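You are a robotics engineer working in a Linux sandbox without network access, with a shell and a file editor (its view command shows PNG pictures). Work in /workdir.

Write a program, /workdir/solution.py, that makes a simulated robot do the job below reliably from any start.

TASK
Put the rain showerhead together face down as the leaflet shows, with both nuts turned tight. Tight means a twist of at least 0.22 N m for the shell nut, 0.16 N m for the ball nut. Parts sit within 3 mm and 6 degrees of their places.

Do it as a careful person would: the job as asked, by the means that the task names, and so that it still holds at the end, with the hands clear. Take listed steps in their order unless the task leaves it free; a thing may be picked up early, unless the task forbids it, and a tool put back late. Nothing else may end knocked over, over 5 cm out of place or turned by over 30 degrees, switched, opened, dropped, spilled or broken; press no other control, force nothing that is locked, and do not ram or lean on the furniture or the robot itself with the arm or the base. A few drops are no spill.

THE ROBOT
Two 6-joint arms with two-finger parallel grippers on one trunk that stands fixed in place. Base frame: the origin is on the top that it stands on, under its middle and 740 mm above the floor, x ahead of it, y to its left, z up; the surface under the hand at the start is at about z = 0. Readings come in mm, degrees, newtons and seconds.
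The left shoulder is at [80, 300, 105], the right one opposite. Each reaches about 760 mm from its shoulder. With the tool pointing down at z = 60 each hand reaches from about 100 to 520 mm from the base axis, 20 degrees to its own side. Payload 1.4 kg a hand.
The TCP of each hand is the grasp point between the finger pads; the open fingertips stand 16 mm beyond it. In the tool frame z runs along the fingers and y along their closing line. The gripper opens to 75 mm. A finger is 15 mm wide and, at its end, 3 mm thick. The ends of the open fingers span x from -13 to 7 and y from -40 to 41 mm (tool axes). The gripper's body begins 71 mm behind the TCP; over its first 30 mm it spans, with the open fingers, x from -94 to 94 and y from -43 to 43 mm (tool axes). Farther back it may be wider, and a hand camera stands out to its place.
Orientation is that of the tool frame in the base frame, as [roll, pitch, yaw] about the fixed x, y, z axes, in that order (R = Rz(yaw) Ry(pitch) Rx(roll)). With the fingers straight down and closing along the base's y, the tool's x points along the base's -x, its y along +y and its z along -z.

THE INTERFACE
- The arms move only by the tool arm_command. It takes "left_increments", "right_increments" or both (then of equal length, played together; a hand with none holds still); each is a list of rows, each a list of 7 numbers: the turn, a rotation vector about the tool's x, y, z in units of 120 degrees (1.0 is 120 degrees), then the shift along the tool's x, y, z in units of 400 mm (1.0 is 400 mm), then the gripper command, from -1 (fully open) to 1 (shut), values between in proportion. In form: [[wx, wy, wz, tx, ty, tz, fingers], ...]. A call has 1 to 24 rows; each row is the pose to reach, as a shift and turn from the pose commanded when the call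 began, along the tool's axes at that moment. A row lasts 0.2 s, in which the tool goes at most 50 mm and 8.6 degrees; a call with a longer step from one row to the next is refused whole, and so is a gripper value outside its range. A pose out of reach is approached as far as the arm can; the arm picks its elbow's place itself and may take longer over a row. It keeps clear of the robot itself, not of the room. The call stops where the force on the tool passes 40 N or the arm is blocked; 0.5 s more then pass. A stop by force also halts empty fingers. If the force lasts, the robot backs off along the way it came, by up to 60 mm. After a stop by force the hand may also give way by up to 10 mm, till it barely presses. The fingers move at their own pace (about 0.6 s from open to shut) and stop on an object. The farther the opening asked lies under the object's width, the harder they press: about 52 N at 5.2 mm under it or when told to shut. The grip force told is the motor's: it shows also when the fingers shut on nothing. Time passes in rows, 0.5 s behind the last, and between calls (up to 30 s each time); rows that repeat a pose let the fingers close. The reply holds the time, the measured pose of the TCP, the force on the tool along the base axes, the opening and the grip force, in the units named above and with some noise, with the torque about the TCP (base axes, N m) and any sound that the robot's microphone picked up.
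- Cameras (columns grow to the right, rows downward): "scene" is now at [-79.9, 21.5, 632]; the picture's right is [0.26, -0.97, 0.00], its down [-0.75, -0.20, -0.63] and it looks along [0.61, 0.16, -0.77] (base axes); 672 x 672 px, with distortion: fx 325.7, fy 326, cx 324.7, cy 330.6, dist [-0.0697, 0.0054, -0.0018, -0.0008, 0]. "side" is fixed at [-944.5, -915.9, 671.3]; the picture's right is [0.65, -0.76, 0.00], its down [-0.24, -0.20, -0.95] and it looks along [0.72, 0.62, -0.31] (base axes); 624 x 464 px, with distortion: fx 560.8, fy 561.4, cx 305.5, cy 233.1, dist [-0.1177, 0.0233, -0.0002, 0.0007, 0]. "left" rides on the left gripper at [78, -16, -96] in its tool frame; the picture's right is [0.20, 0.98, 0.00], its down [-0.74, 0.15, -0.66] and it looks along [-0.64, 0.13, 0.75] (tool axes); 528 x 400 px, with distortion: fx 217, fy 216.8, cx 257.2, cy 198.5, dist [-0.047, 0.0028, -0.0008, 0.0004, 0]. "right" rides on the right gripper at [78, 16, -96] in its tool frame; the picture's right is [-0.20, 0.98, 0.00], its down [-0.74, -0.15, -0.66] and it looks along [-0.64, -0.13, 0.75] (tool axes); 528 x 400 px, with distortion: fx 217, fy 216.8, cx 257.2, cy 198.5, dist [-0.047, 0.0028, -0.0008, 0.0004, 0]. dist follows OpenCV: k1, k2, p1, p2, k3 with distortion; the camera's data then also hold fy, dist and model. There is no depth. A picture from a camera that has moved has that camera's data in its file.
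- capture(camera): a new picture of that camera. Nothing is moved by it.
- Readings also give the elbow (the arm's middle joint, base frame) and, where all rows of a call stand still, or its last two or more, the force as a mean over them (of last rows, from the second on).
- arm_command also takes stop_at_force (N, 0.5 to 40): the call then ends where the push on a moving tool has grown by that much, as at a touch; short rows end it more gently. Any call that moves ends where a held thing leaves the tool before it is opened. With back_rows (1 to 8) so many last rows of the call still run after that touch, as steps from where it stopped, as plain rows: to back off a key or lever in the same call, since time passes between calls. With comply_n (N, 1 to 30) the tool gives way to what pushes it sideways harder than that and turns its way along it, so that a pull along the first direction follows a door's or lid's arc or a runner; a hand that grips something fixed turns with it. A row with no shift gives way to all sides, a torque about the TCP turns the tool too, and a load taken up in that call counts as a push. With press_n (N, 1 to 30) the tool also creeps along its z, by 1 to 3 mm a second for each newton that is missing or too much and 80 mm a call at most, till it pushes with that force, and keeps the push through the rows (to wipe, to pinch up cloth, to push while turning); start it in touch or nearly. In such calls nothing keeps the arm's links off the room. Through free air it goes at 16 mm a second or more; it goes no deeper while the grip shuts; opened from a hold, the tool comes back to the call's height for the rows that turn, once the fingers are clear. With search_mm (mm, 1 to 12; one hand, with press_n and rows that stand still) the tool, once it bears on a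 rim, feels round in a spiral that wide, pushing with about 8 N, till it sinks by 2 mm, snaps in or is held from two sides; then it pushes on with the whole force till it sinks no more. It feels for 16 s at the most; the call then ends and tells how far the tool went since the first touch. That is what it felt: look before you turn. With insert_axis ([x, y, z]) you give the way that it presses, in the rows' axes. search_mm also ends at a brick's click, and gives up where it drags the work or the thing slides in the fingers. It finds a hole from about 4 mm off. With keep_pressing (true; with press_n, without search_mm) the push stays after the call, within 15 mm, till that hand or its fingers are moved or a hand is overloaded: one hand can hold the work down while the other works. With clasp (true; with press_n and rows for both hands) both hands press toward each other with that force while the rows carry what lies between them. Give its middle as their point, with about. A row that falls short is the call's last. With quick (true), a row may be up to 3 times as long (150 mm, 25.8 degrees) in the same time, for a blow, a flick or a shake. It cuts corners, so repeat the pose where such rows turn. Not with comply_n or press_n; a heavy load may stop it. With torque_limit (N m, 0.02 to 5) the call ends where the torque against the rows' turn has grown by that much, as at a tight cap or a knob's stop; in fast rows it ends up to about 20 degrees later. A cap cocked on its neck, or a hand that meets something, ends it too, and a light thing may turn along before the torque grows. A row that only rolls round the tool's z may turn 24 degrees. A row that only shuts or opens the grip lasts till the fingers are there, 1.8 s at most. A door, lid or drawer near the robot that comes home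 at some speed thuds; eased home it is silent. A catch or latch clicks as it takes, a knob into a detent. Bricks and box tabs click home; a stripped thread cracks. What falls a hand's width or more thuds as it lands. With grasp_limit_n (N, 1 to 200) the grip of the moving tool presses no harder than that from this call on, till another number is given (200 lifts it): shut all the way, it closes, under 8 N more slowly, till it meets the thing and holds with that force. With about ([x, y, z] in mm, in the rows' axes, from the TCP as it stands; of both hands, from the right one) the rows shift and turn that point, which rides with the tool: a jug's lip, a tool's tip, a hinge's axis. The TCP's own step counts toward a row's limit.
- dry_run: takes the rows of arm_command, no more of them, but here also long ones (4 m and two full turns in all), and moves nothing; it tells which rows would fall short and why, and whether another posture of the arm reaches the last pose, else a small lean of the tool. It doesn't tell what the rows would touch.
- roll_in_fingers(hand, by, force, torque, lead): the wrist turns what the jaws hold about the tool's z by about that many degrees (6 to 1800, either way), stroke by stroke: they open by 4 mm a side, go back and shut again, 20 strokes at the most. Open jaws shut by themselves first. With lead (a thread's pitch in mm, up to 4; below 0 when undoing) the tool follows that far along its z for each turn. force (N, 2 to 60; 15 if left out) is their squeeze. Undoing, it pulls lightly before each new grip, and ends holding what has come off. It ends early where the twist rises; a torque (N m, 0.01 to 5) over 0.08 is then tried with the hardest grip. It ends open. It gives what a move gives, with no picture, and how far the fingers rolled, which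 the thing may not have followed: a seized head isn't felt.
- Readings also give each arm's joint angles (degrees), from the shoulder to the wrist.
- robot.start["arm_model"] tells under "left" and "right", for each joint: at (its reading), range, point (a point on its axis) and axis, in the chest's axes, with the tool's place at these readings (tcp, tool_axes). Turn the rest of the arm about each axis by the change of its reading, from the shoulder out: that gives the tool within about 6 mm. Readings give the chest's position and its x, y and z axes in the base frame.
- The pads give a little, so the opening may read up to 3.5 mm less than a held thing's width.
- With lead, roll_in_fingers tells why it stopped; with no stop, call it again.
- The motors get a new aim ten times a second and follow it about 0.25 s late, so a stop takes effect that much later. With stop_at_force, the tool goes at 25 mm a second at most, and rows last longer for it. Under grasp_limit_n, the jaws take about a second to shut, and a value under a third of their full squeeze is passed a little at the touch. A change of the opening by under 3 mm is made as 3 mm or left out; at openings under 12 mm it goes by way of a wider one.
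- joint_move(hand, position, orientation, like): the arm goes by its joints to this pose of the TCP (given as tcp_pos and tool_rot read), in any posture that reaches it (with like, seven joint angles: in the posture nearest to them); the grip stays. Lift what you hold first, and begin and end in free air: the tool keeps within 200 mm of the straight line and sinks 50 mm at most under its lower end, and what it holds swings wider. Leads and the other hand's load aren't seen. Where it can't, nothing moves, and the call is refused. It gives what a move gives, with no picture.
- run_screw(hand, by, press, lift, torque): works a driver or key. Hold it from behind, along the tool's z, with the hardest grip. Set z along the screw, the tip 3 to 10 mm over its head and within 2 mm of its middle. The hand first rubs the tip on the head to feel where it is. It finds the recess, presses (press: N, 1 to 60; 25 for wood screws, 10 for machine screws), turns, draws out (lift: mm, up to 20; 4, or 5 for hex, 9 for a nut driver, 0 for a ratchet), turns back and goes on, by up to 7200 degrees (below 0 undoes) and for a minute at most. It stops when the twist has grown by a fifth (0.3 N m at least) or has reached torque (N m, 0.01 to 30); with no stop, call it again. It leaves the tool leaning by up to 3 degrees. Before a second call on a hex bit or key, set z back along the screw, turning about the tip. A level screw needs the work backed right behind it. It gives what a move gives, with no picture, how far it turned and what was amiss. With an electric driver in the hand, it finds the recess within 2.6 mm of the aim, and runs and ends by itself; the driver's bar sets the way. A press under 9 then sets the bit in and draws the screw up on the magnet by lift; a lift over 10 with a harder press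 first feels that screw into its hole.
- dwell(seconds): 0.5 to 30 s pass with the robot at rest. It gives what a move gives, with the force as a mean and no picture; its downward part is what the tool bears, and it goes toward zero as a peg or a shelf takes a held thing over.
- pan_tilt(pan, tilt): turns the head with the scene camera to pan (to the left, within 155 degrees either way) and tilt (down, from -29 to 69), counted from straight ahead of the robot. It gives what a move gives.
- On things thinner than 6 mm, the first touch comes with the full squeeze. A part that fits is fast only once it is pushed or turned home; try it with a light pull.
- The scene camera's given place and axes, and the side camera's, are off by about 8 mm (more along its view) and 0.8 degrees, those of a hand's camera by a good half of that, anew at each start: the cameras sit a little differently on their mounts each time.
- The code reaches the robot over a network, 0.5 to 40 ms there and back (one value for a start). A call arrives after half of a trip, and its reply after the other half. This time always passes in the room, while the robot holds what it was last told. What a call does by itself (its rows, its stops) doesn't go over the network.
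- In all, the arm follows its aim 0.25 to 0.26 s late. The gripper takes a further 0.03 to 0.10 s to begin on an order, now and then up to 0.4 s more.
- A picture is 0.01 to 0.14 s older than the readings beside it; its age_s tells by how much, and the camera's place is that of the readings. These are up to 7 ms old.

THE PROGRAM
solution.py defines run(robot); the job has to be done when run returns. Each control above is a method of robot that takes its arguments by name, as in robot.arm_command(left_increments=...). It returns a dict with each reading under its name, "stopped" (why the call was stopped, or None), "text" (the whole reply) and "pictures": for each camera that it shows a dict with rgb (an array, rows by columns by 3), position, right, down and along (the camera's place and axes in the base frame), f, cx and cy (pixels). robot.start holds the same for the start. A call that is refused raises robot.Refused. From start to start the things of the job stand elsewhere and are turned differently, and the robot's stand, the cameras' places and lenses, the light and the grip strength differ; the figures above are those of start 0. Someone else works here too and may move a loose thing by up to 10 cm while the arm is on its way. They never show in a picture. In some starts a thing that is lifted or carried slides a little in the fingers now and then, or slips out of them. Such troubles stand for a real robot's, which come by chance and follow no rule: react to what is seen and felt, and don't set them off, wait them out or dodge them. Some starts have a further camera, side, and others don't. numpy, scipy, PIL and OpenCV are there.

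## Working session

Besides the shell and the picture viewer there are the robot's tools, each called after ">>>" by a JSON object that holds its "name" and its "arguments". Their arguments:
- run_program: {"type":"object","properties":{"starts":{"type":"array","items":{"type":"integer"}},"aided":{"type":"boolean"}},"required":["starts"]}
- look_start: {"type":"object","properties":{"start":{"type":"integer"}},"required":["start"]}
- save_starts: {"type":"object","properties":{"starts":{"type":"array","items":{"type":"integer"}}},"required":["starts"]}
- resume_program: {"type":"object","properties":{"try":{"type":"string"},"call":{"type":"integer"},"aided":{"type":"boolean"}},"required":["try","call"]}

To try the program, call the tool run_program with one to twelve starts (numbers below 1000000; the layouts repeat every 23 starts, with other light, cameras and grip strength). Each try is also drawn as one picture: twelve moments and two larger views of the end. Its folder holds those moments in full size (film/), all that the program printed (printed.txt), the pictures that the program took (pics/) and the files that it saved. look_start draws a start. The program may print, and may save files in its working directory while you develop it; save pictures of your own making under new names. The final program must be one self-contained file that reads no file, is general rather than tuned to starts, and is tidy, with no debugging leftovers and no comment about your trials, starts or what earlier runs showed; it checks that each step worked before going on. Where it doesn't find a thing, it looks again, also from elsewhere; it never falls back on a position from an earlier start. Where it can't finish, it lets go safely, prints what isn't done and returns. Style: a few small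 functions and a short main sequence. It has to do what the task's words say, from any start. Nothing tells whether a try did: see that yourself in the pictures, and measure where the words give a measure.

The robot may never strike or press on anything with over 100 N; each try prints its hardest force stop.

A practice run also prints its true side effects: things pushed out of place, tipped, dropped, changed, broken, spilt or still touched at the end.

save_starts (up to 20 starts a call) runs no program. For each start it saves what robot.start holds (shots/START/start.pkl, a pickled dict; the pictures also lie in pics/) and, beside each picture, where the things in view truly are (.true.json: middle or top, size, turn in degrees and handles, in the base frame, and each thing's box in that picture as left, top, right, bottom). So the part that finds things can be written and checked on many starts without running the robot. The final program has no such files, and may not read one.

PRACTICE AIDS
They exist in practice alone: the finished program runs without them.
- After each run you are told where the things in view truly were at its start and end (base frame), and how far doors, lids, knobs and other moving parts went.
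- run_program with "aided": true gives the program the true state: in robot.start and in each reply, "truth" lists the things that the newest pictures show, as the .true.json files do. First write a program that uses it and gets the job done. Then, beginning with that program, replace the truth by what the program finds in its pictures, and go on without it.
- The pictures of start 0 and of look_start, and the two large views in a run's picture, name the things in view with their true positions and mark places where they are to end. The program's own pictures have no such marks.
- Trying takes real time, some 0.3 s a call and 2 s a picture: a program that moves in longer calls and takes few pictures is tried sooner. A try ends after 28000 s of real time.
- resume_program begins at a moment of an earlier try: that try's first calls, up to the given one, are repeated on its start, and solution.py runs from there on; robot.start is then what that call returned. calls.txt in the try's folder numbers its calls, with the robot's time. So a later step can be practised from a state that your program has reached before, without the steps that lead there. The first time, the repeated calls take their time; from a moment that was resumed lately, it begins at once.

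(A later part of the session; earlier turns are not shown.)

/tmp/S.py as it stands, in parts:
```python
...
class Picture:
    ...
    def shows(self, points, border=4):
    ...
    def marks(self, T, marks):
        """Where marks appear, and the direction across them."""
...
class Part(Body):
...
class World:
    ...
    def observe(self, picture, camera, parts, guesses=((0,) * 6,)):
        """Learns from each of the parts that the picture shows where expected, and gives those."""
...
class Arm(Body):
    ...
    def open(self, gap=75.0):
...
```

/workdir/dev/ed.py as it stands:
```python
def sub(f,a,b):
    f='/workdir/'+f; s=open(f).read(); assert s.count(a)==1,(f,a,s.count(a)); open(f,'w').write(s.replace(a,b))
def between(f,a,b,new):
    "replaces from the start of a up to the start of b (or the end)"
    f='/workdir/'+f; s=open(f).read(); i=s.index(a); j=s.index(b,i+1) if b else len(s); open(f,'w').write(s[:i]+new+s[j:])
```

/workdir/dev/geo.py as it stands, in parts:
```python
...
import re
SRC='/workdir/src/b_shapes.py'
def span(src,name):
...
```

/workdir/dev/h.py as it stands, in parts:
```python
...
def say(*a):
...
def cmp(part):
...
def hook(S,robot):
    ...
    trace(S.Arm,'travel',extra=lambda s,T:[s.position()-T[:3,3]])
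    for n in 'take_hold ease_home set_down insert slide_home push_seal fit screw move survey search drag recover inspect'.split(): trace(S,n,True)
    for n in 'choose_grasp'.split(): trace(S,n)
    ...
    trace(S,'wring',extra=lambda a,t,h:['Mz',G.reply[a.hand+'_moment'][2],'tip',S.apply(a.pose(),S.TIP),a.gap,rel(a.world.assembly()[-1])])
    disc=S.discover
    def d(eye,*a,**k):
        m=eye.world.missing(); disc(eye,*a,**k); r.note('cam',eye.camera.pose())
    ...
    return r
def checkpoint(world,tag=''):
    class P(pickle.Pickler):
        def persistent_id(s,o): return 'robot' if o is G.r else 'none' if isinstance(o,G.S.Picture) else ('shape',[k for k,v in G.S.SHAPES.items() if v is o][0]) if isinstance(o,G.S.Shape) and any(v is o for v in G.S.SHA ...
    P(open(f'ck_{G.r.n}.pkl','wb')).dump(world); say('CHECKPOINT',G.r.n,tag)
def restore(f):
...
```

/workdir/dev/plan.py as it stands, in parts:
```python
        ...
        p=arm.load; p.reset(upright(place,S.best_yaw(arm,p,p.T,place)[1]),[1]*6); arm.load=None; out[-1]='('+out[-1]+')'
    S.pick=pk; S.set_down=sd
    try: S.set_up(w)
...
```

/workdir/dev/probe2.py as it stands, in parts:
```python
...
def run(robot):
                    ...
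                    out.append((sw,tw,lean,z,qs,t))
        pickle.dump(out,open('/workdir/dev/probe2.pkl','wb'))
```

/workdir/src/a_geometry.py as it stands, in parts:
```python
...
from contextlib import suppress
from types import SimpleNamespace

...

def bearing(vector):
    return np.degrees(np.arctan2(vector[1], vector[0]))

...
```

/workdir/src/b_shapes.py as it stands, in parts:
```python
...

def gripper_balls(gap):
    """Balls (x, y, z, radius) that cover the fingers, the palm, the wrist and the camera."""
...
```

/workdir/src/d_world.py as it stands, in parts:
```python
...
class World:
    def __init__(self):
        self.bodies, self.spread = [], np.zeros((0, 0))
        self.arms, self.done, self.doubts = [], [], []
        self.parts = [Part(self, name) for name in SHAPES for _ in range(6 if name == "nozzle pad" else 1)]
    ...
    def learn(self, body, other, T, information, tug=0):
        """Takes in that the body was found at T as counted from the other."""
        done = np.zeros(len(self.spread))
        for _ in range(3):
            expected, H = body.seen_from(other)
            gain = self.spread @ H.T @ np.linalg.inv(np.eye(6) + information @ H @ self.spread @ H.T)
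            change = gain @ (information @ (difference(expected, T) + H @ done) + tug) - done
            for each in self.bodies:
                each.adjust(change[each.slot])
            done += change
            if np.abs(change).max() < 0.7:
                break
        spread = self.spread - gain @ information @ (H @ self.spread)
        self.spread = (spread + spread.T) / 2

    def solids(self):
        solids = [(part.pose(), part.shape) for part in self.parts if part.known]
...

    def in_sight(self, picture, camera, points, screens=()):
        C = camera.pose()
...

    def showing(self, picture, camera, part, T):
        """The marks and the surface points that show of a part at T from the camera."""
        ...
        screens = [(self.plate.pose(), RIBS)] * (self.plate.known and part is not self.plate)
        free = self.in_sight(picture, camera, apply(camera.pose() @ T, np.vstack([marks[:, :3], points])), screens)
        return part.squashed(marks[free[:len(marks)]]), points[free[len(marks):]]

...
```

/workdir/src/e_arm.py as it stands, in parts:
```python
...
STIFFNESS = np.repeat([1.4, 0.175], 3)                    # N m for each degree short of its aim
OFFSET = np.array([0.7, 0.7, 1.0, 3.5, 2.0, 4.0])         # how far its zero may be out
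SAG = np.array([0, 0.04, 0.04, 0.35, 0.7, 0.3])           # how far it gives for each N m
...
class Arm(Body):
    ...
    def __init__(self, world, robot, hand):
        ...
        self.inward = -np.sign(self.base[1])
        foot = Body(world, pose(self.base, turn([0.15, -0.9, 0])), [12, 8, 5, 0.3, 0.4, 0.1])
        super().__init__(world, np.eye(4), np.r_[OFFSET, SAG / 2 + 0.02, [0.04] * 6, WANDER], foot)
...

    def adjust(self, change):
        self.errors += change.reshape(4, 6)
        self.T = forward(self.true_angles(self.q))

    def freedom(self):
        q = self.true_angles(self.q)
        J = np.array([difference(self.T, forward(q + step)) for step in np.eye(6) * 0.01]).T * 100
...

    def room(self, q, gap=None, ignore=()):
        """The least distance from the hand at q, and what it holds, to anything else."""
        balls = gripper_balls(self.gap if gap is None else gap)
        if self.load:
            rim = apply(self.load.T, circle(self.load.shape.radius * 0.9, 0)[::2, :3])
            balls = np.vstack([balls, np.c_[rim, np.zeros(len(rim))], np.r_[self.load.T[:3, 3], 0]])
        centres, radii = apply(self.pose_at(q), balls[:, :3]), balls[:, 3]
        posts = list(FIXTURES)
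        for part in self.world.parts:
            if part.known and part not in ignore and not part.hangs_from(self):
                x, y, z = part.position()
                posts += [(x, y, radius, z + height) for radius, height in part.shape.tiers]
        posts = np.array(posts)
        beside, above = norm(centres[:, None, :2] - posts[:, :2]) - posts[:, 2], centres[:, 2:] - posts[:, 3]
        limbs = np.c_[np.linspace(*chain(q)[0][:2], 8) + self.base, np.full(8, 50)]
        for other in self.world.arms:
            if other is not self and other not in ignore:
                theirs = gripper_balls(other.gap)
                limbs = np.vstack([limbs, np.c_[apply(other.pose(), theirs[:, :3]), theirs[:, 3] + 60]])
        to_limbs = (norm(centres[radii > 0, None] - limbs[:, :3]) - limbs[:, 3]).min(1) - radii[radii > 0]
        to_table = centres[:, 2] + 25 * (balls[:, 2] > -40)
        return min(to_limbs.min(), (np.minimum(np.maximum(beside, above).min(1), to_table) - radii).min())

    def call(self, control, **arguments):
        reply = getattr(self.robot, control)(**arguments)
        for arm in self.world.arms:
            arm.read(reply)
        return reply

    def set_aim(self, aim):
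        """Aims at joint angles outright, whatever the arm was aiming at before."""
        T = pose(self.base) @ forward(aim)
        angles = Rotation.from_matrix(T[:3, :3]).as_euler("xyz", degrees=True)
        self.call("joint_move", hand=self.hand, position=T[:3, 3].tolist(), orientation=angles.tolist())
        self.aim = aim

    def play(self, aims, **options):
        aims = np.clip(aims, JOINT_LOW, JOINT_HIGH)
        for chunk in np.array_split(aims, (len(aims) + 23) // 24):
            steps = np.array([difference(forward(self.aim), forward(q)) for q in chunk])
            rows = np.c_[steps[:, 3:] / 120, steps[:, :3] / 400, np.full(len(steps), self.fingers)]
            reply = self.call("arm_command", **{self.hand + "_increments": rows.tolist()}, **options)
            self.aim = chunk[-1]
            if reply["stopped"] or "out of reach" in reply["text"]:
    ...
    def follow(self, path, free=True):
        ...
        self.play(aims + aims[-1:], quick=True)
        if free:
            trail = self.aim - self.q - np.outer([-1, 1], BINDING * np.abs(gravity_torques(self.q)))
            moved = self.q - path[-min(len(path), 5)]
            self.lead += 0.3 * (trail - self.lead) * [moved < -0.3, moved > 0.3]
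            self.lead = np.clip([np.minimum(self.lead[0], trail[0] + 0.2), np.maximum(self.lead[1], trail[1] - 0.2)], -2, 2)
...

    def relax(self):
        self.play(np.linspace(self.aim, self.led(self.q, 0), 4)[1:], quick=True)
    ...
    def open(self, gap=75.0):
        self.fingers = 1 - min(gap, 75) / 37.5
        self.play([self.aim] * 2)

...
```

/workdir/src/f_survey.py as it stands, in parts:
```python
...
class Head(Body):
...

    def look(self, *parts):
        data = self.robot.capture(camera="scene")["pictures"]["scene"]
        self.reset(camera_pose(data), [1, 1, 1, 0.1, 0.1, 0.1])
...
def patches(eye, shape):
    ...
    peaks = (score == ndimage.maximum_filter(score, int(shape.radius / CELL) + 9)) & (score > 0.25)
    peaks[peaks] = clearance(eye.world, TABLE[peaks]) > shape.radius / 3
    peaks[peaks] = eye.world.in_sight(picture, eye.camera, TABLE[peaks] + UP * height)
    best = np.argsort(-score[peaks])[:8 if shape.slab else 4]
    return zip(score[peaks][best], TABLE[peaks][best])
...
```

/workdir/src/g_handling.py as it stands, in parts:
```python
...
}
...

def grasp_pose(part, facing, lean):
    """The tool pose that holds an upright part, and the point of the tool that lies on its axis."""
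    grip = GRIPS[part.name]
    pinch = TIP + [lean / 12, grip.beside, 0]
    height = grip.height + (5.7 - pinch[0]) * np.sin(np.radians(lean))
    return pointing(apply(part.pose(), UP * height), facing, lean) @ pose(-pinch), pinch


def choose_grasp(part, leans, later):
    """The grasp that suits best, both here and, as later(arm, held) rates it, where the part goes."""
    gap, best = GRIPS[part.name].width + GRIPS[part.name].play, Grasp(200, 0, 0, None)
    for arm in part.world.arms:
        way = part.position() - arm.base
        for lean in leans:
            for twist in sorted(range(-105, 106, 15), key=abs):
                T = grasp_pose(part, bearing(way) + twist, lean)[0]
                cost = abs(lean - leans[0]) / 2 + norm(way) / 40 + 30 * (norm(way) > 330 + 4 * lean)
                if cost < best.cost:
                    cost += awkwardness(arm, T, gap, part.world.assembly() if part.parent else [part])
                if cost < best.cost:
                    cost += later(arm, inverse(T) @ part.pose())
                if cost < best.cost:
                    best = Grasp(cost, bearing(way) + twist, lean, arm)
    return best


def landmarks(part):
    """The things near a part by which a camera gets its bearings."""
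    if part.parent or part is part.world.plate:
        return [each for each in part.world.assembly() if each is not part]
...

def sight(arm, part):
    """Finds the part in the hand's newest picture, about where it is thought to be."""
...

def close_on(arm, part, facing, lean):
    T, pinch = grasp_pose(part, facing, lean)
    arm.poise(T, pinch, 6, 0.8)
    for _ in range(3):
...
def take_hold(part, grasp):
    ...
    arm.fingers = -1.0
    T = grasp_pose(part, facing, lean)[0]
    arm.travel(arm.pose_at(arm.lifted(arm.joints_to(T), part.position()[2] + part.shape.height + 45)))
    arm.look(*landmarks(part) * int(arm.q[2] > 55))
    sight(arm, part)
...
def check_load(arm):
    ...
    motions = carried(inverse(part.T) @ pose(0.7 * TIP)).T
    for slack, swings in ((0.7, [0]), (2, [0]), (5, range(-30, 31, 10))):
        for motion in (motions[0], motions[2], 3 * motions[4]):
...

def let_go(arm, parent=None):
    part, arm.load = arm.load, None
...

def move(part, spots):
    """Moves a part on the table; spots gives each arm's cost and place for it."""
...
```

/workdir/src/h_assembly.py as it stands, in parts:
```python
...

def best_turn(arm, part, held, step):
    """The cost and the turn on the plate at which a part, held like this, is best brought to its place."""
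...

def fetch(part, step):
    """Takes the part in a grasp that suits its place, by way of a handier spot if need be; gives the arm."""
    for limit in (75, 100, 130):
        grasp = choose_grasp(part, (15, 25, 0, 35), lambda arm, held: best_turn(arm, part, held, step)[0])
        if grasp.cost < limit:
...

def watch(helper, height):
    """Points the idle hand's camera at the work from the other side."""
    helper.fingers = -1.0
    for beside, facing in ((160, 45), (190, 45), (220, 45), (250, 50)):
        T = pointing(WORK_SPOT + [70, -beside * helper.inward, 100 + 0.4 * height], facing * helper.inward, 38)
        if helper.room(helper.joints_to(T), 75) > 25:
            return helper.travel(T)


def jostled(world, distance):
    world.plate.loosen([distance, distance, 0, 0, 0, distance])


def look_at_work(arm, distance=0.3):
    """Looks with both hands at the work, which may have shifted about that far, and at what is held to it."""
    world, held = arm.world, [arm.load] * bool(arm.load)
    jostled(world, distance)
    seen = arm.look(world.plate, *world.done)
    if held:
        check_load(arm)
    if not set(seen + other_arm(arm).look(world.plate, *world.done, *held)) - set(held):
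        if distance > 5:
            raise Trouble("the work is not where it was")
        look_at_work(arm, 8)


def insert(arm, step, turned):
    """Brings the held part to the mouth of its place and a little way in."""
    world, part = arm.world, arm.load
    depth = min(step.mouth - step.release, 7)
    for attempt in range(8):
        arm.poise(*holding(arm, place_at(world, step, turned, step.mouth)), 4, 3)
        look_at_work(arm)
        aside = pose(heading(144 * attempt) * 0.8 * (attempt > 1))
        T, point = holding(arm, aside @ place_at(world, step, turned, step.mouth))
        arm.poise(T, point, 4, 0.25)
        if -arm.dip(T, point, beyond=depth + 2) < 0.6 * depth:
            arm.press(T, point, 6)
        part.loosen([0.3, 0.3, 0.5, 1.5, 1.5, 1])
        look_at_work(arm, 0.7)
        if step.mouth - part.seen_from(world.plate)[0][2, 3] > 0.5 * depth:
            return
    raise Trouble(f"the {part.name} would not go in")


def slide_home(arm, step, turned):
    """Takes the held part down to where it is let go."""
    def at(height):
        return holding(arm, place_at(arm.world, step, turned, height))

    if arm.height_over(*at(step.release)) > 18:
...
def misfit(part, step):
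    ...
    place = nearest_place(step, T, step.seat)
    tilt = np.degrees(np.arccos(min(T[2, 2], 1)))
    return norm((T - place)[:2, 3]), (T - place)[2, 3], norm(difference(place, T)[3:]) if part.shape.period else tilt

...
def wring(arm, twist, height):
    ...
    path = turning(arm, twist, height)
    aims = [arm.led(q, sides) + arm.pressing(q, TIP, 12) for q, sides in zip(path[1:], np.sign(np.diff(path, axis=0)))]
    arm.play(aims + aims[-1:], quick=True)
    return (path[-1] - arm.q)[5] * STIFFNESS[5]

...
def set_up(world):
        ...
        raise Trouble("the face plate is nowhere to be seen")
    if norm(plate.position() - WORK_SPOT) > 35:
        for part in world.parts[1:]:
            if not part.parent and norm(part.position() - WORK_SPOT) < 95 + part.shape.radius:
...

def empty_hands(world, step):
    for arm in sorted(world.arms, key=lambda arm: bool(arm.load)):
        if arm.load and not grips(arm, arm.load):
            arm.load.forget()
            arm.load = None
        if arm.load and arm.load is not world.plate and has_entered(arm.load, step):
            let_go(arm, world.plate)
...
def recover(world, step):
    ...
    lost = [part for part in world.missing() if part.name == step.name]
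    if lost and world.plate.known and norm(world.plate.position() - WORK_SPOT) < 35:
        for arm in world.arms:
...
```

```bash
cd /workdir && cat > /tmp/e.py <<'E'
import sys; sys.path.insert(0,'/workdir/dev')
from ed import *
# ---- filter
sub('src/d_world.py','''    def adjust(self, change):
        self.T = nudged(self.T, change)
''','''    def adjust(self, change):
        """Corrects the pose; gives how its unknowns are counted from there."""
        step = nudged(np.eye(4), change)
        self.T = self.T @ step
        return carried(inverse(step))
''')
between('src/d_world.py','        done = np.zeros(len(self.spread))','    def solids','''        done = np.zeros(len(self.spread))
        for rounds_left in (2, 1, 0):
            expected, H = body.seen_from(other)
            gain = self.spread @ H.T @ np.linalg.inv(np.eye(6) + information @ H @ self.spread @ H.T)
            change = gain @ (information @ (difference(expected, T) + H @ done) + tug) - done
            settled = np.abs(change).max() < 0.7 or not rounds_left
            spread = self.spread - settled * gain @ information @ (H @ self.spread)
            F = block_diag(*[each.adjust(change[each.slot]) for each in self.bodies])
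            self.spread, done = F @ (spread + spread.T) @ F.T / 2, F @ (done + change)
            if settled:
                break

''')
between('src/d_world.py','    def in_sight','    def showing','''    def in_sight(self, points, eye, screens=()):
        free = np.ones(len(points), bool)
        for T, solid in [*self.solids(), *screens]:
            if free.any():
                free[free] = ~solid.hides(*(apply(inverse(T), p) for p in (points[free], eye)))
        return free

''')
sub('src/d_world.py','''        free = self.in_sight(picture, camera, apply(camera.pose() @ T, np.vstack([marks[:, :3], points])), screens)
''','''        both = apply(T, np.vstack([marks[:, :3], points]))
        free = picture.shows(both) & self.in_sight(apply(camera.pose(), both), camera.position(), screens)
''')
sub('src/f_survey.py','''    peaks[peaks] = clearance(eye.world, TABLE[peaks]) > shape.radius / 3
    peaks[peaks] = eye.world.in_sight(picture, eye.camera, TABLE[peaks] + UP * height)
''','''    peaks[peaks] = shown[peaks] & (clearance(eye.world, TABLE[peaks]) > shape.radius / 3)
    peaks[peaks] = eye.world.in_sight(TABLE[peaks] + UP * height, eye.camera.position())
''')
# ---- arm
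between('src/b_shapes.py','def gripper_balls','','''def gripper_balls(gap, camera_side):
    """Balls (x, y, z, radius) that cover the fingers, the palm, the wrist and the camera."""
    finger = [(0, 2, 11, 5), (-4, 3, 0, 9), (-3, 5, -16, 10), (-20, 5, -16, 10), (-6, 9, -35, 14),
              (-32, 9, -35, 14), (-6, 10, -55, 15), (-32, 10, -55, 15), (-58, 10, -55, 15), (-82, 10, -66, 15)]
    fingers = [(x, side * (y + gap / 2), z, r) for x, y, z, r in finger for side in (1, -1)]
    return np.array(fingers + [(-44, 0, -100, 45), (-44, 0, -160, 45), (15, 0, -120, 15), (45, 0, -115, 18),
                               (87, 16 * camera_side, -106, 23)])
''')
sub('src/e_arm.py','OFFSET = np.array([0.7, 0.7, 1.0, 3.5, 2.0, 4.0])         #','OFFSET = np.array([0, 0.7, 1.0, 3.5, 2.0, 4.0])           #')
sub('src/e_arm.py','[12, 8, 5, 0.3, 0.4, 0.1]','[12, 8, 5, 0.3, 0.4, 0.7]')
between('src/e_arm.py','    def room','    def call','''    def room(self, q, gap=None, ignore=()):
        """The least distance from the hand at q, and what it holds, to anything else."""
        balls = gripper_balls(self.gap if gap is None else gap, self.inward)
        if self.load:
            rim = apply(self.load.T, circle(self.load.shape.radius * 0.9, 0)[::2, :3])
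            balls = np.vstack([balls, np.c_[rim, np.zeros(len(rim))], np.r_[self.load.T[:3, 3], 0]])
        centres, radii = apply(self.pose_at(q), balls[:, :3]), balls[:, 3]
        posts = FIXTURES[:1]
        for part in self.world.parts:
            if part.known and part not in ignore and not part.hangs_from(self):
                x, y, z = part.position()
                posts += [(x, y, radius, z + height) for radius, height in part.shape.tiers]
        posts = np.array(posts)
        beside, above = norm(centres[:, None, :2] - posts[:, :2]) - posts[:, 2], centres[:, 2:] - posts[:, 3]
        shoulder, elbow = chain(q)[0][:2]
        limbs = np.c_[apply(self.parent.T, [UP * 30, UP * 70, *np.linspace(shoulder, elbow, 8)]), np.full(10, 45)]
        for other in self.world.arms:
            if other is not self and other not in ignore:
                theirs = gripper_balls(other.gap, other.inward)
                limbs = np.vstack([limbs, np.c_[apply(other.pose(), theirs[:, :3]), theirs[:, 3] + 60]])
        to_limbs = (norm(centres[radii > 0, None] - limbs[:, :3]) - limbs[:, 3]).min(1) - radii[radii > 0]
        to_table = centres[:, 2] + 25 * (balls[:, 2] > -40)
        return min(to_limbs.min(), (np.minimum(np.maximum(beside, above).min(1), to_table) - radii).min())

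    def clears_body(self, T):
        """Whether the robot lets the hand come to T, and somewhat nearer to its own foot and to the mast."""
        for post in (self.base, np.zeros(3)):
            way = (post - T[:3, 3]) * [1, 1, 0]
            if norm(way) < 220:
                text = self.robot.dry_run(**self.rows([self.joints_to(pose(8 * unit(way) - 3 * UP) @ T)]))["text"]
                if "robot's body" in text and "no clear posture" in text:
                    return False
        return True

    def rows(self, aims):
        steps = np.array([difference(forward(self.aim), forward(q)) for q in aims])
        return {self.hand + "_increments": np.c_[steps[:, 3:] / 120, steps[:, :3] / 400, [self.fingers] * len(aims)].tolist()}

''')
sub('src/e_arm.py','''            steps = np.array([difference(forward(self.aim), forward(q)) for q in chunk])
            rows = np.c_[steps[:, 3:] / 120, steps[:, :3] / 400, np.full(len(steps), self.fingers)]
            reply = self.call("arm_command", **{self.hand + "_increments": rows.tolist()}, **options)
''','''            reply = self.call("arm_command", **self.rows(chunk), **options)
''')
sub('src/e_arm.py','''        if free:
            trail =''','''        if free:
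            if np.any(np.abs(self.q - path[-1]) > np.repeat([1.3, 2.5], 3)):
                self.set_aim(self.aim)
            trail =''')
sub('src/e_arm.py','self.play([self.aim] * 2)','self.play([self.aim] * 2, grasp_limit_n=200)')
# ---- handling
between('src/g_handling.py','def grasp_pose','def landmarks','''def grasp_pose(part, facing, lean):
    """The tool pose that holds an upright part, and the point of the tool that lies on its axis."""
    grip = GRIPS[part.name]
    pinch = TIP + [lean / 12, grip.beside, 0]
    height = grip.height + (5.7 - abs(pinch[0])) * np.sin(np.radians(abs(lean)))
    return pointing(apply(part.pose(), UP * height), facing, lean) @ pose(-pinch), pinch


def choose_grasp(part, leans, later):
    """The grasp that suits best, both here and, as later(arm, held) rates it, where the part goes."""
    world, gap, grasps = part.world, GRIPS[part.name].width + GRIPS[part.name].play, []
    for arm in world.arms:
        way = part.position() - arm.base
        for lean, twist in product(leans, range(-105, 106, 15)) if part.position()[1] * arm.inward < 120 else ():
            T = grasp_pose(part, bearing(way) + twist, lean)[0]
            cost = abs(lean - leans[0]) / 2 + norm(way) / 40 + 30 * (norm(way) > 330 + 4 * lean)
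            cost += 15 * sum(norm(difference(T, other)) < 25 for other in world.failed_grasps)
            cost += awkwardness(arm, T, gap, world.assembly() if part.parent else [part])
            grasps.append((Grasp(cost, bearing(way) + twist, lean, arm), T))
    best = Grasp(200, 0, 0, None)
    for grasp, T in sorted(grasps, key=lambda each: each[0].cost):
        if grasp.cost < best.cost:
            cost = grasp.cost + later(grasp.arm, inverse(T) @ part.pose())
            if cost < best.cost and grasp.arm.clears_body(T):
                best = grasp._replace(cost=cost)
    return best


''')
sub('src/a_geometry.py','from types import','from itertools import product\nfrom types import')
sub('src/d_world.py','self.arms, self.done, self.doubts = [], [], []','self.arms, self.done, self.doubts, self.failed_grasps = [], [], [], []')
sub('src/g_handling.py','''    T = grasp_pose(part, facing, lean)[0]
    arm.travel(''','''    T = grasp_pose(part, facing, lean)[0]
    arm.world.failed_grasps.append(T)
    arm.travel(''')
sub('src/g_handling.py','''    close_on(arm, part, facing, lean)
    part.attach(arm)''','''    close_on(arm, part, facing, lean)
    arm.world.failed_grasps.pop()
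    part.attach(arm)''')
between('src/g_handling.py','    for slack, swings in ((0.7','def let_go','''    for slack, swings, needed in ((0.3, [0], 0), (2, [0], 0.5), (5, range(-30, 31, 10), 0.62)):
        for motion in (motions[0], motions[2], 2 * motions[4]):
            part.loosen_along(motion * slack)
        found = world.match(arm.picture, arm.camera, part, np.outer(swings, motions[4]))
        if found and found.good and found.agreement > needed and found.surprise < 10 and len(found.marks) > 4 * slack:
            return world.learn(part, arm.camera, found.T, found.information, found.tug)
        if slack < 5:
            spread = world.spread.copy()
        if not found:
            break
    world.spread = spread


''')
between('src/g_handling.py','def move(','','''def drag_nearer(part):
    """Draws a part that is too far for a grasp toward an arm, with the shut fingers pressed on its top."""
    world = part.world
    arm = min(world.arms, key=lambda arm: norm(part.position() - arm.base))
    way = part.position() - arm.base

    def touching(lean, roll):
        top = apply(part.pose(), UP * (part.shape.height - 3)) - 5 * unit(way)
        return pointing(top, bearing(way), lean) @ upright(0, roll) @ pose(-TIP)

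    stance = min(product(range(45, 80, 5), (-90, 90)), key=lambda each: awkwardness(arm, touching(*each), 0, [part]) + each[0] / 2)
    if awkwardness(arm, touching(*stance), 0, [part]) > 100:
        raise Trouble(f"the {part.name} is out of reach")
    pulls = [heading(bearing(way) + aside) * -np.clip(norm(way) - 610, 60, 160) for aside in (0, 15, -15, 30, -30)]
    pull = max(pulls, key=lambda pull: min(*clearance(world, part.position() + np.outer([0.3, 0.6, 1], pull), part), part.shape.radius + 25))
    rest(other_arm(arm))
    arm.fingers = 1.0
    arm.travel(raised(touching(*stance), 30))
    arm.look()
    sight(arm, part)
    T = touching(*stance)
    arm.poise(T, TIP, 10, 2)
    arm.dip(T, TIP, beyond=1)
    arm.bear_down([arm.q, *[arm.joints_to(pose(pull * share) @ T) for share in np.linspace(0, 1, 20) ** 1.5]], 4)
    arm.relax()
    arm.rise(part.shape.height + 45)
    rest(arm)
    part.forget()
    search(world)


def move(part, spots):
    """Moves a part on the table; spots gives each arm's cost and place for it."""
    def later(arm, held):
        return spots[arm][0] + best_yaw(arm, part, held, spots[arm][1])[0]

    for _ in range(3):
        if min(norm(part.position() - base) for base in BASES.values()) > 675 and part.known:
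            drag_nearer(part)
    grasp = choose_grasp(part, (15, 25, 0, 35, 42, 47, 55, -10, -20), later)
    if not grasp.arm or not part.known:
        raise Trouble(f"the {part.name} is out of reach")
    set_down(pick(part, grasp), spots[grasp.arm][1])


def put_aside(part):
    move(part, {arm: free_spot(arm, part) for arm in part.world.arms})
''')
sub('src/e_arm.py','''    def relax(self):''','''    def bear_down(self, path, force):
        """Goes through joint angles while the fingertips press down with that force."""
        aims = [self.led(q, sides) + self.pressing(q, TIP, force) for q, sides in zip(path[1:], np.sign(np.diff(path, axis=0)))]
        self.play(aims + aims[-1:], quick=True)

    def relax(self):''')
sub('src/h_assembly.py','''    aims = [arm.led(q, sides) + arm.pressing(q, TIP, 12) for q, sides in zip(path[1:], np.sign(np.diff(path, axis=0)))]
    arm.play(aims + aims[-1:], quick=True)
''','''    arm.bear_down(path, 12)
''')
# ---- assembly
between('src/h_assembly.py','def best_turn','def fetch','''def placing_cost(arm, part, held, step, turned):
    """How awkward it is to bring a part, held like this, to its place. Beside the stem, hand and view have to clear it."""
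    world, costs = arm.world, []
    balls = np.vstack([gripper_balls(25, arm.inward), [(30, 6 * arm.inward, -20, 14), (50, 10 * arm.inward, -50, 10)]])
    for height in (step.mouth + 15, step.seat):
        T = place_at(world, step, turned, height) @ inverse(held)
        centres = apply(inverse(world.plate.pose()) @ T, balls[:, :3])
        overlap = np.maximum(balls[:, 3] + 5 - np.maximum(norm(centres[:, :2]) - 13, centres[:, 2] - 76), 0) * bool(step.beside)
        costs.append(awkwardness(arm, T, 30, [part, *world.assembly()]) + 15 * overlap[:-2].max() + 2 * overlap[-2:].max())
    return max(costs)


def best_turn(arm, part, held, step):
    """The cost and the turn on the plate at which a part, held like this, is best brought to its place."""
    return min((placing_cost(arm, part, held, step, turned), turned) for turned in free_turns(arm.world, step))


''')
between('src/h_assembly.py','def watch','def jostled','''def watch(helper, height):
    """Points the idle hand's camera, past its open fingers, at the work and at what the other hand holds to it."""
    world, held = helper.world, other_arm(helper).load
    centre = world.plate.position() * [1, 1, 0]
    points = apply(held.pose(), held.shape.points) if held else circle(22, height)[:, :3] + centre

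    def view(distance, direction):
        eye = centre - heading(direction * helper.inward) * distance + UP * (128 + 0.4 * height)
        T = pointing(eye, (direction - 33) * helper.inward, 38) @ pose(-helper.camera.T[:3, 3])
        cramped = 10 * max(40 - helper.room(helper.joints_to(T), 75), 0) + awkwardness(helper, T, 75)
        return distance + cramped - 200 * world.in_sight(points, eye).mean(), T

    helper.fingers = -1.0
    helper.travel(min((view(*each) for each in product(range(220, 341, 20), (70, 85, 100, 115))), key=lambda each: each[0])[1])


''')
between('src/h_assembly.py','def insert','def slide_home','''def insert(arm, step, turned):
    """Brings the held part to the mouth of its place and a little way in."""
    world, part = arm.world, arm.load
    depth, hover = min(step.mouth - step.release, 7), 6 if step.beside else 4
    for attempt in range(8):
        if placing_cost(arm, part, part.T, step, turned) > 140:
            raise Trouble(f"the {part.name} has turned in the fingers")
        arm.poise(*holding(arm, place_at(world, step, turned, step.mouth)), hover, 3)
        look_at_work(arm)
        aside = pose(heading(144 * attempt) * 0.8 * (attempt > 1))
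        T, point = holding(arm, aside @ place_at(world, step, turned, step.mouth))
        arm.poise(T, point, hover, 0.25)
        felt = -arm.dip(T, point, beyond=depth + 2)
        if felt < 0.6 * depth:
            felt = -arm.press(T, point, 6)
        part.loosen([0.3, 0.3, 0.5, 1.5, 1.5, 1])
        look_at_work(arm, 0.7)
        T = part.seen_from(world.plate)[0]
        if felt > 0.4 * depth and step.mouth - T[2, 3] > 0.6 * depth - 1.2 and tilt(T) < 8:
            return
    raise Trouble(f"the {part.name} would not go in")


''')
sub('src/h_assembly.py','''    tilt = np.degrees(np.arccos(min(T[2, 2], 1)))
''','')
sub('src/h_assembly.py','if part.shape.period else tilt','if part.shape.period else tilt(T)')
sub('src/a_geometry.py','def bearing(','''def tilt(T):
    return np.degrees(np.arccos(np.clip(T[2, 2], -1, 1)))


def bearing(''')
E
python /tmp/e.py && grep -n "tilt" src/*.py | head -20
```

```text
src/a_geometry.py:61:def tilt(T):
src/f_survey.py:133:            world.arms[0].call("pan_tilt", pan=pan, tilt=52)
src/h_assembly.py:117:        if felt > 0.4 * depth and step.mouth - T[2, 3] > 0.6 * depth - 1.2 and tilt(T) < 8:
src/h_assembly.py:149:    return norm((T - place)[:2, 3]), (T - place)[2, 3], norm(difference(place, T)[3:]) if part.shape.period else tilt(T)
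```

```bash
cd /workdir && df -h . | tail -1 && du -sh runs && cat > /tmp/e.py <<'E'
import sys; sys.path.insert(0,'/workdir/dev')
from ed import *
between('src/g_handling.py','def sight','def close_on','''def jostled(world, distance):
    world.plate.loosen([distance, distance, 0, 0, 0, min(distance, 10)])


def sight(arm, part):
    """Finds the part, or what it bears, in the hand's newest picture, about where it is thought to be."""
    world = arm.world
    borne = [each for each in world.done if each.parent is part]
    for slack in (3, 9):
        part.loosen([slack, slack, slack / 5, slack / 9, slack / 9, 12 * bool(part.shape.period)])
        if world.observe(arm.picture, arm.camera, [part, *borne]):
            return
    if borne:
        jostled(world, 35)
    else:
        world.doubts.append((part.name, part.position()))
        part.forget()
    raise Trouble(f"the {part.name} is not where it was")


''')
between('src/h_assembly.py','def jostled','def look_at_work','')
sub('src/h_assembly.py','''        if distance > 5:
''','''        if distance > 5:
            jostled(world, 35)
''')
sub('src/h_assembly.py','''    empty_hands(world, step)
    scan_from_head(world)
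''','''    empty_hands(world, step)
    if world.done:
        world.head.pan(0)
        world.head.look(max(world.assembly(), key=lambda part: part.shape.radius + min(part.position()[2], 20)))
    scan_from_head(world)
''')
sub('src/h_assembly.py','''    if lost and world.plate.known and norm(world.plate.position() - WORK_SPOT) < 35:''','''    if lost and world.plate.known and norm(world.plate.position() - WORK_SPOT) < 80:''')
sub('src/h_assembly.py','''    if norm(plate.position() - WORK_SPOT) > 35:
''','''    if norm(plate.position() - WORK_SPOT) > (55 if world.done else 30) and not any("nut" in part.name for part in world.assembly()):
''')
sub('src/f_survey.py','''            world.arms[0].call("pan_tilt", pan=pan, tilt=52)
''','''            world.head.pan(pan)
''')
sub('src/f_survey.py','''    def look(self, *parts):
        data''','''    def pan(self, angle):
        self.robot.pan_tilt(pan=angle, tilt=52)

    def look(self, *parts):
        data''')
sub('dev/h.py','''def checkpoint(world,tag=''):''','''def checkpoint(world,tag='',pics=False):''')
sub('dev/h.py',"'none' if isinstance(o,G.S.Picture) else","'none' if isinstance(o,G.S.Picture) and not pics else")
sub('dev/h.py',"P(open(f'ck_{G.r.n}.pkl','wb'))","P(open(f'{\"dump\" if pics else \"ck\"}_{G.r.n}.pkl','wb'))")
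sub('dev/h.py','''    disc=S.discover
''','''    forget=S.Part.forget
    def fg(p):
        if sys._getframe(1).f_code.co_name in('sight','find_in_place'): say('FORGET',cmp(p)); checkpoint(p.world,'dump',True)
        forget(p)
    S.Part.forget=fg
    trace(S,'watch',extra=lambda a,h:[a.camera.position()-a.world.plate.position()])
    disc=S.discover
''')
sub('dev/h.py','search drag recover','search drag_nearer recover')
E
python /tmp/e.py && sed -i 's/S.pick=pk; S.set_down=sd/S.pick=pk; S.set_down=sd; S.Arm.clears_body=lambda s,T:True; S.drag_nearer=dg/; s/^    def sd(/    def dg(p): b=min(BASES.values(),key=lambda b:norm(p.position()-b)); p.T=pose(-140*unit(p.position()-b))@p.T; out.append("DRAG")\n    def sd(/' dev/plan.py && (python dev/plan.py 4 7 11 12 & python dev/plan.py 14 15 20 21; wait)
```

```text
/dev/vda        252G  3.9G   78G   5% /
1.8G	runs
4 2s (padL15) (discL15) (sealR15) (plateL25) | ringR25 padR25 padL0 padR0 padR0 padR35 padR0 discL15 sealR15 shellL25 nutL35 limiterR15 seatR15 jointL15 strainerL15
14 3s (ringL15) (padR15) (plateL25) | ringL15 padR0 padR15 padR0 padL0 padR0 padL0 discL25 sealL15 DRAG (shellL47:71) shellL15 nutL15 limiterR35 seatR35 jointL35 (strainerL47:75) strainerL15
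15 2s (padR15) (plateL15) | ringL15 padR0 padL25 padR25 padR0 padL15 padR0:62 discL15 sealR25 shellL25 nutL25 limiterL15 seatR15 jointL35 strainerL15
7 4s (padR15) (padL15) (padR15) (limiterL15) (plateL15) | ringL25 padR15 padR0 padR35 padR15 padR0 padL0 discL15 sealL25 (shellL47:90) shellL15 nutL35 limiterL15 seatR0 jointL25 strainerL15
20 2s (padR15) (sealR15) (plateL15) | ringL15 padL35 padR15 padL35 padR0 padR15 (padL47) padL0 discL15 sealR15 shellL25 nutL25 limiterL15 seatR35 jointL25 strainerL25
11 3s (discL25) (plateR15) | ringR15 padR0 padR0 padR35 padR25 padR15 (padR35:62) padR0 discL15 sealR25 shellL25 nutL25 limiterR15 seatR15 jointR35 strainerL15
21 4s (padR15) (padL15) (padR15) (plateL25) | ringL15 padR0 padR0 padR0 (padL25) padL0 padL15 padL0 discL15 sealR15 DRAG (shellL42:71) shellL15 nutL15 limiterL0 seatR15 jointL35:71 (strainerL47:70) strainerL15
12 2s (plateL15) | ringL35 padR15 padL25 padL25 padL0 padR0:60 padR15 discL15 sealL25 shellL35 nutL35 limiterR25 seatR15 jointL35 strainerL15
```

```bash
cd /workdir && grep -h TIME runs/041_*/trace.txt; sed -i 's/choose_grasp(part, (15, 25, 0, 35), lambda/choose_grasp(part, (15, 25, 0, 35, -10), lambda/' src/h_assembly.py
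(while true; do free -m | awk '/Mem/{print $3}' >> /tmp/mem.txt; sleep 60; done) >/dev/null 2>&1 &
```

```text
1139 1497 TIME real 2251.54 cpu 79.31
 981 1295 TIME real 1919.31 cpu 62.40
1149 1524 TIME real 2430.19 cpu 72.97
1530 1825 TIME real 1997.77 cpu 98.03
 263  381 TIME real 302.49 cpu 20.34
1424 1767 TIME real 2147.07 cpu 99.52
```

>>> {"name": "run_program", "arguments": {"starts": [3,4,5,7,13,14], "aided": true}}

```text
start 3: the program crashed; ended at 4 s after 3 calls; force stops 0; side effects: none; picture: runs/043_start3/film.png
truly, at the start (base frame, mm): face plate middle [383.0, 180.0, 38.0], turned -92.0 degrees; nozzle pad middle [259.0, 297.0, 10.0], turned 100.0 degrees; nozzle pad middle [170.0, 25.0, 10.0], turned -38.0 degrees; nozzle pad middle [360.0, -222.0, 10.0], turned 145.0 degrees; nozzle pad middle [541.0, 176.0, 10.0], turned -175.0 degrees; nozzle pad middle [454.0, -299.0, 10.0], turned 104.0 degrees; nozzle pad middle [262.0, -225.0, 10.0], turned 87.0 degrees; jet ring middle [321.0, -64.0, 4.0], turned 130.0 degrees; spreader disc middle [369.0, 459.0, 7.0], turned -7.0 degrees; stem seal middle [151.0, -158.0, 4.0], turned 122.0 degrees; back shell middle [551.0, 643.0, 17.0], turned 61.0 degrees; flow limiter middle [536.0, -149.0, 6.0], turned 8.0 degrees; ball seat middle [235.0, -109.0, 5.0], turned -10.0 degrees; ball joint middle [611.0, 242.0, 20.0], turned -147.0 degrees; inlet strainer middle [300.0, 656.0, 8.0], turned 28.0 degrees; shell nut middle [562.0, 402.0, 5.0], turned -127.0 degrees
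truly, at the end (base frame, mm): face plate middle [383.0, 180.0, 38.0], turned -92.0 degrees; nozzle pad middle [259.0, 297.0, 10.0], turned 100.0 degrees; nozzle pad middle [170.0, 25.0, 10.0], turned -38.0 degrees; nozzle pad middle [360.0, -222.0, 10.0], turned 145.0 degrees; nozzle pad middle [541.0, 176.0, 10.0], turned -175.0 degrees; nozzle pad middle [454.0, -299.0, 10.0], turned 104.0 degrees; nozzle pad middle [262.0, -225.0, 10.0], turned 87.0 degrees; jet ring middle [321.0, -64.0, 4.0], turned 130.0 degrees; spreader disc middle [369.0, 459.0, 7.0], turned -7.0 degrees; stem seal middle [151.0, -158.0, 4.0], turned 122.0 degrees; back shell middle [551.0, 643.0, 17.0], turned 61.0 degrees; flow limiter middle [536.0, -149.0, 6.0], turned 8.0 degrees; ball seat middle [235.0, -109.0, 5.0], turned -10.0 degrees; ball joint middle [611.0, 242.0, 20.0], turned -147.0 degrees; inlet strainer middle [300.0, 656.0, 8.0], turned 28.0 degrees; shell nut middle [562.0, 402.0, 5.0], turned -127.0 degrees
Traceback (most recent call last):
  File "/workdir/dev/full.py", line 17, in run
    for p in G.w.parts[1:]: say('END',p,p in G.w.done,rel(p))
             ^^^
AttributeError: 'types.SimpleNamespace' object has no attribute 'w'

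start 4: the program crashed; ended at 4 s after 3 calls; force stops 0; side effects: none; picture: runs/043_start4/film.png
truly, at the start (base frame, mm): face plate middle [378.0, 56.0, 38.0], turned -92.0 degrees; nozzle pad middle [266.0, 92.0, 10.0], turned -1.0 degrees; nozzle pad middle [372.0, -393.0, 10.0], turned -66.0 degrees; nozzle pad middle [425.0, -88.0, 10.0], turned -120.0 degrees; nozzle pad middle [179.0, -238.0, 10.0], turned -173.0 degrees; nozzle pad middle [362.0, -273.0, 10.0], turned 62.0 degrees; nozzle pad middle [480.0, -326.0, 10.0], turned -55.0 degrees; jet ring middle [535.0, -23.0, 4.0], turned -158.0 degrees; spreader disc middle [155.0, 131.0, 7.0], turned -96.0 degrees; stem seal middle [246.0, -29.0, 4.0], turned -4.0 degrees; back shell middle [456.0, 376.0, 17.0], turned -90.0 degrees; flow limiter middle [232.0, -166.0, 6.0], turned 14.0 degrees; ball seat middle [563.0, -318.0, 5.0], turned -154.0 degrees; ball joint middle [292.0, 533.0, 20.0], turned -106.0 degrees; inlet strainer middle [344.0, 531.0, 8.0], turned 51.0 degrees; shell nut middle [510.0, 228.0, 5.0], turned -4.0 degrees
truly, at the end (base frame, mm): face plate middle [378.0, 56.0, 38.0], turned -92.0 degrees; nozzle pad middle [266.0, 92.0, 10.0], turned -1.0 degrees; nozzle pad middle [372.0, -393.0, 10.0], turned -66.0 degrees; nozzle pad middle [425.0, -88.0, 10.0], turned -120.0 degrees; nozzle pad middle [179.0, -238.0, 10.0], turned -173.0 degrees; nozzle pad middle [362.0, -273.0, 10.0], turned 62.0 degrees; nozzle pad middle [480.0, -326.0, 10.0], turned -55.0 degrees; jet ring middle [535.0, -23.0, 4.0], turned -158.0 degrees; spreader disc middle [155.0, 131.0, 7.0], turned -96.0 degrees; stem seal middle [246.0, -29.0, 4.0], turned -4.0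 degrees; back shell middle [456.0, 376.0, 17.0], turned -90.0 degrees; flow limiter middle [232.0, -166.0, 6.0], turned 14.0 degrees; ball seat middle [563.0, -318.0, 5.0], turned -154.0 degrees; ball joint middle [292.0, 533.0, 20.0], turned -106.0 degrees; inlet strainer middle [344.0, 531.0, 8.0], turned 51.0 degrees; shell nut middle [510.0, 228.0, 5.0], turned -4.0 degrees
Traceback (most recent call last):
  File "/workdir/dev/full.py", line 17, in run
    for p in G.w.parts[1:]: say('END',p,p in G.w.done,rel(p))
             ^^^
AttributeError: 'types.SimpleNamespace' object has no attribute 'w'

start 5: the program crashed; ended at 4 s after 3 calls; force stops 0; side effects: none; picture: runs/043_start5/film.png
truly, at the start (base frame, mm): face plate middle [339.0, 66.0, 38.0], turned 174.0 degrees; nozzle pad middle [489.0, 117.0, 10.0], turned -169.0 degrees; nozzle pad middle [308.0, -93.0, 10.0], turned 104.0 degrees; nozzle pad middle [516.0, -262.0, 10.0], turned 154.0 degrees; nozzle pad middle [489.0, 312.0, 10.0], turned 132.0 degrees; nozzle pad middle [448.0, -151.0, 10.0], turned -139.0 degrees; nozzle pad middle [328.0, -189.0, 10.0], turned 113.0 degrees; jet ring middle [144.0, 25.0, 4.0], turned -153.0 degrees; spreader disc middle [326.0, 288.0, 7.0], turned 5.0 degrees; stem seal middle [461.0, -52.0, 4.0], turned 166.0 degrees; back shell middle [262.0, 530.0, 17.0], turned -84.0 degrees; flow limiter middle [210.0, -152.0, 6.0], turned -37.0 degrees; ball seat middle [117.0, -128.0, 5.0], turned -9.0 degrees; ball joint middle [454.0, 199.0, 20.0], turned 158.0 degrees; inlet strainer middle [249.0, 657.0, 8.0], turned 82.0 degrees; shell nut middle [209.0, 228.0, 5.0], turned -73.0 degrees
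truly, at the end (base frame, mm): face plate middle [339.0, 66.0, 38.0], turned 174.0 degrees; nozzle pad middle [489.0, 117.0, 10.0], turned -169.0 degrees; nozzle pad middle [308.0, -93.0, 10.0], turned 104.0 degrees; nozzle pad middle [516.0, -262.0, 10.0], turned 154.0 degrees; nozzle pad middle [489.0, 312.0, 10.0], turned 132.0 degrees; nozzle pad middle [448.0, -151.0, 10.0], turned -139.0 degrees; nozzle pad middle [328.0, -189.0, 10.0], turned 113.0 degrees; jet ring middle [144.0, 25.0, 4.0], turned -153.0 degrees; spreader disc middle [326.0, 288.0, 7.0], turned 5.0 degrees; stem seal middle [461.0, -52.0, 4.0], turned 166.0 degrees; back shell middle [262.0, 530.0, 17.0], turned -84.0 degrees; flow limiter middle [210.0, -152.0, 6.0], turned -37.0 degrees; ball seat middle [117.0, -128.0, 5.0], turned -9.0 degrees; ball joint middle [454.0, 199.0, 20.0], turned 158.0 degrees; inlet strainer middle [249.0, 657.0, 8.0], turned 82.0 degrees; shell nut middle [209.0, 228.0, 5.0], turned -73.0 degrees
Traceback (most recent call last):
  File "/workdir/dev/full.py", line 17, in run
    for p in G.w.parts[1:]: say('END',p,p in G.w.done,rel(p))
             ^^^
AttributeError: 'types.SimpleNamespace' object has no attribute 'w'

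start 7: the program crashed; ended at 4 s after 3 calls; force stops 0; side effects: none; picture: runs/043_start7/film.png
truly, at the start (base frame, mm): face plate middle [306.0, 202.0, 38.0], turned 13.0 degrees; nozzle pad middle [267.0, -21.0, 10.0], turned 60.0 degrees; nozzle pad middle [333.0, -146.0, 10.0], turned -110.0 degrees; nozzle pad middle [93.0, -87.0, 10.0], turned -161.0 degrees; nozzle pad middle [452.0, -18.0, 10.0], turned -140.0 degrees; nozzle pad middle [200.0, 39.0, 10.0], turned -39.0 degrees; nozzle pad middle [254.0, -113.0, 10.0], turned -53.0 degrees; jet ring middle [399.0, 60.0, 4.0], turned -100.0 degrees; spreader disc middle [348.0, 483.0, 7.0], turned 145.0 degrees; stem seal middle [581.0, 211.0, 4.0], turned -73.0 degrees; back shell middle [707.0, 427.0, 17.0], turned -143.0 degrees; flow limiter middle [159.0, -49.0, 6.0], turned -67.0 degrees; ball seat middle [106.0, -199.0, 5.0], turned 144.0 degrees; ball joint middle [464.0, 188.0, 20.0], turned -51.0 degrees; inlet strainer middle [526.0, 413.0, 8.0], turned -148.0 degrees; shell nut middle [490.0, 281.0, 5.0], turned 83.0 degrees
truly, at the end (base frame, mm): face plate middle [306.0, 202.0, 38.0], turned 13.0 degrees; nozzle pad middle [267.0, -21.0, 10.0], turned 60.0 degrees; nozzle pad middle [333.0, -146.0, 10.0], turned -110.0 degrees; nozzle pad middle [93.0, -87.0, 10.0], turned -161.0 degrees; nozzle pad middle [452.0, -18.0, 10.0], turned -140.0 degrees; nozzle pad middle [200.0, 39.0, 10.0], turned -39.0 degrees; nozzle pad middle [254.0, -113.0, 10.0], turned -53.0 degrees; jet ring middle [399.0, 60.0, 4.0], turned -100.0 degrees; spreader disc middle [348.0, 483.0, 7.0], turned 145.0 degrees; stem seal middle [581.0, 211.0, 4.0], turned -73.0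 degrees; back shell middle [707.0, 427.0, 17.0], turned -143.0 degrees; flow limiter middle [159.0, -49.0, 6.0], turned -67.0 degrees; ball seat middle [106.0, -199.0, 5.0], turned 144.0 degrees; ball joint middle [464.0, 188.0, 20.0], turned -51.0 degrees; inlet strainer middle [526.0, 413.0, 8.0], turned -148.0 degrees; shell nut middle [490.0, 281.0, 5.0], turned 83.0 degrees
Traceback (most recent call last):
  File "/workdir/dev/full.py", line 17, in run
    for p in G.w.parts[1:]: say('END',p,p in G.w.done,rel(p))
             ^^^
AttributeError: 'types.SimpleNamespace' object has no attribute 'w'

start 13: the program crashed; ended at 4 s after 3 calls; force stops 0; side effects: none; picture: runs/043_start13/film.png
truly, at the start (base frame, mm): face plate middle [418.0, 245.0, 38.0], turned -14.0 degrees; nozzle pad middle [269.0, 127.0, 10.0], turned 145.0 degrees; nozzle pad middle [332.0, -129.0, 10.0], turned 88.0 degrees; nozzle pad middle [211.0, -151.0, 10.0], turned -127.0 degrees; nozzle pad middle [562.0, 162.0, 10.0], turned 153.0 degrees; nozzle pad middle [393.0, -59.0, 10.0], turned -95.0 degrees; nozzle pad middle [522.0, -162.0, 10.0], turned 8.0 degrees; jet ring middle [492.0, -71.0, 4.0], turned 59.0 degrees; spreader disc middle [204.0, 500.0, 7.0], turned 125.0 degrees; stem seal middle [201.0, 232.0, 4.0], turned 120.0 degrees; back shell middle [553.0, 727.0, 17.0], turned 141.0 degrees; flow limiter middle [373.0, -234.0, 6.0], turned -136.0 degrees; ball seat middle [120.0, 149.0, 5.0], turned -25.0 degrees; ball joint middle [408.0, 361.0, 20.0], turned 119.0 degrees; inlet strainer middle [548.0, 304.0, 8.0], turned -42.0 degrees; shell nut middle [227.0, 347.0, 5.0], turned 40.0 degrees
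truly, at the end (base frame, mm): face plate middle [418.0, 245.0, 38.0], turned -14.0 degrees; nozzle pad middle [269.0, 127.0, 10.0], turned 145.0 degrees; nozzle pad middle [332.0, -129.0, 10.0], turned 88.0 degrees; nozzle pad middle [211.0, -151.0, 10.0], turned -127.0 degrees; nozzle pad middle [562.0, 162.0, 10.0], turned 153.0 degrees; nozzle pad middle [393.0, -59.0, 10.0], turned -95.0 degrees; nozzle pad middle [522.0, -162.0, 10.0], turned 8.0 degrees; jet ring middle [492.0, -71.0, 4.0], turned 59.0 degrees; spreader disc middle [204.0, 500.0, 7.0], turned 125.0 degrees; stem seal middle [201.0, 232.0, 4.0], turned 120.0 degrees; back shell middle [553.0, 727.0, 17.0], turned 141.0 degrees; flow limiter middle [373.0, -234.0, 6.0], turned -136.0 degrees; ball seat middle [120.0, 149.0, 5.0], turned -25.0 degrees; ball joint middle [408.0, 361.0, 20.0], turned 119.0 degrees; inlet strainer middle [548.0, 304.0, 8.0], turned -42.0 degrees; shell nut middle [227.0, 347.0, 5.0], turned 40.0 degrees
Traceback (most recent call last):
  File "/workdir/dev/full.py", line 17, in run
    for p in G.w.parts[1:]: say('END',p,p in G.w.done,rel(p))
             ^^^
AttributeError: 'types.SimpleNamespace' object has no attribute 'w'

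start 14: the program crashed; ended at 4 s after 3 calls; force stops 0; side effects: none; picture: runs/043_start14/film.png
truly, at the start (base frame, mm): face plate middle [436.0, 119.0, 38.0], turned -148.0 degrees; nozzle pad middle [332.0, 339.0, 10.0], turned -37.0 degrees; nozzle pad middle [363.0, 236.0, 10.0], turned 61.0 degrees; nozzle pad middle [378.0, -266.0, 10.0], turned 106.0 degrees; nozzle pad middle [325.0, -156.0, 10.0], turned 152.0 degrees; nozzle pad middle [299.0, -35.0, 10.0], turned 110.0 degrees; nozzle pad middle [155.0, -119.0, 10.0], turned 18.0 degrees; jet ring middle [196.0, -11.0, 4.0], turned -116.0 degrees; spreader disc middle [442.0, 438.0, 7.0], turned 11.0 degrees; stem seal middle [116.0, 85.0, 4.0], turned 62.0 degrees; back shell middle [822.0, 379.0, 17.0], turned 140.0 degrees; flow limiter middle [431.0, -35.0, 6.0], turned 148.0 degrees; ball seat middle [72.0, -60.0, 5.0], turned -12.0 degrees; ball joint middle [629.0, 438.0, 20.0], turned -111.0 degrees; inlet strainer middle [674.0, 508.0, 8.0], turned -144.0 degrees; shell nut middle [556.0, 222.0, 5.0], turned 67.0 degrees
truly, at the end (base frame, mm): face plate middle [436.0, 119.0, 38.0], turned -148.0 degrees; nozzle pad middle [332.0, 339.0, 10.0], turned -37.0 degrees; nozzle pad middle [363.0, 236.0, 10.0], turned 61.0 degrees; nozzle pad middle [378.0, -266.0, 10.0], turned 106.0 degrees; nozzle pad middle [325.0, -156.0, 10.0], turned 152.0 degrees; nozzle pad middle [299.0, -35.0, 10.0], turned 110.0 degrees; nozzle pad middle [155.0, -119.0, 10.0], turned 18.0 degrees; jet ring middle [196.0, -11.0, 4.0], turned -116.0 degrees; spreader disc middle [442.0, 438.0, 7.0], turned 11.0 degrees; stem seal middle [116.0, 85.0, 4.0], turned 62.0 degrees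; back shell middle [822.0, 379.0, 17.0], turned 140.0 degrees; flow limiter middle [431.0, -35.0, 6.0], turned 148.0 degrees; ball seat middle [72.0, -60.0, 5.0], turned -12.0 degrees; ball joint middle [629.0, 438.0, 20.0], turned -111.0 degrees; inlet strainer middle [674.0, 508.0, 8.0], turned -144.0 degrees; shell nut middle [556.0, 222.0, 5.0], turned 67.0 degrees
Traceback (most recent call last):
  File "/workdir/dev/full.py", line 17, in run
    for p in G.w.parts[1:]: say('END',p,p in G.w.done,rel(p))
             ^^^
AttributeError: 'types.SimpleNamespace' object has no attribute 'w'
```

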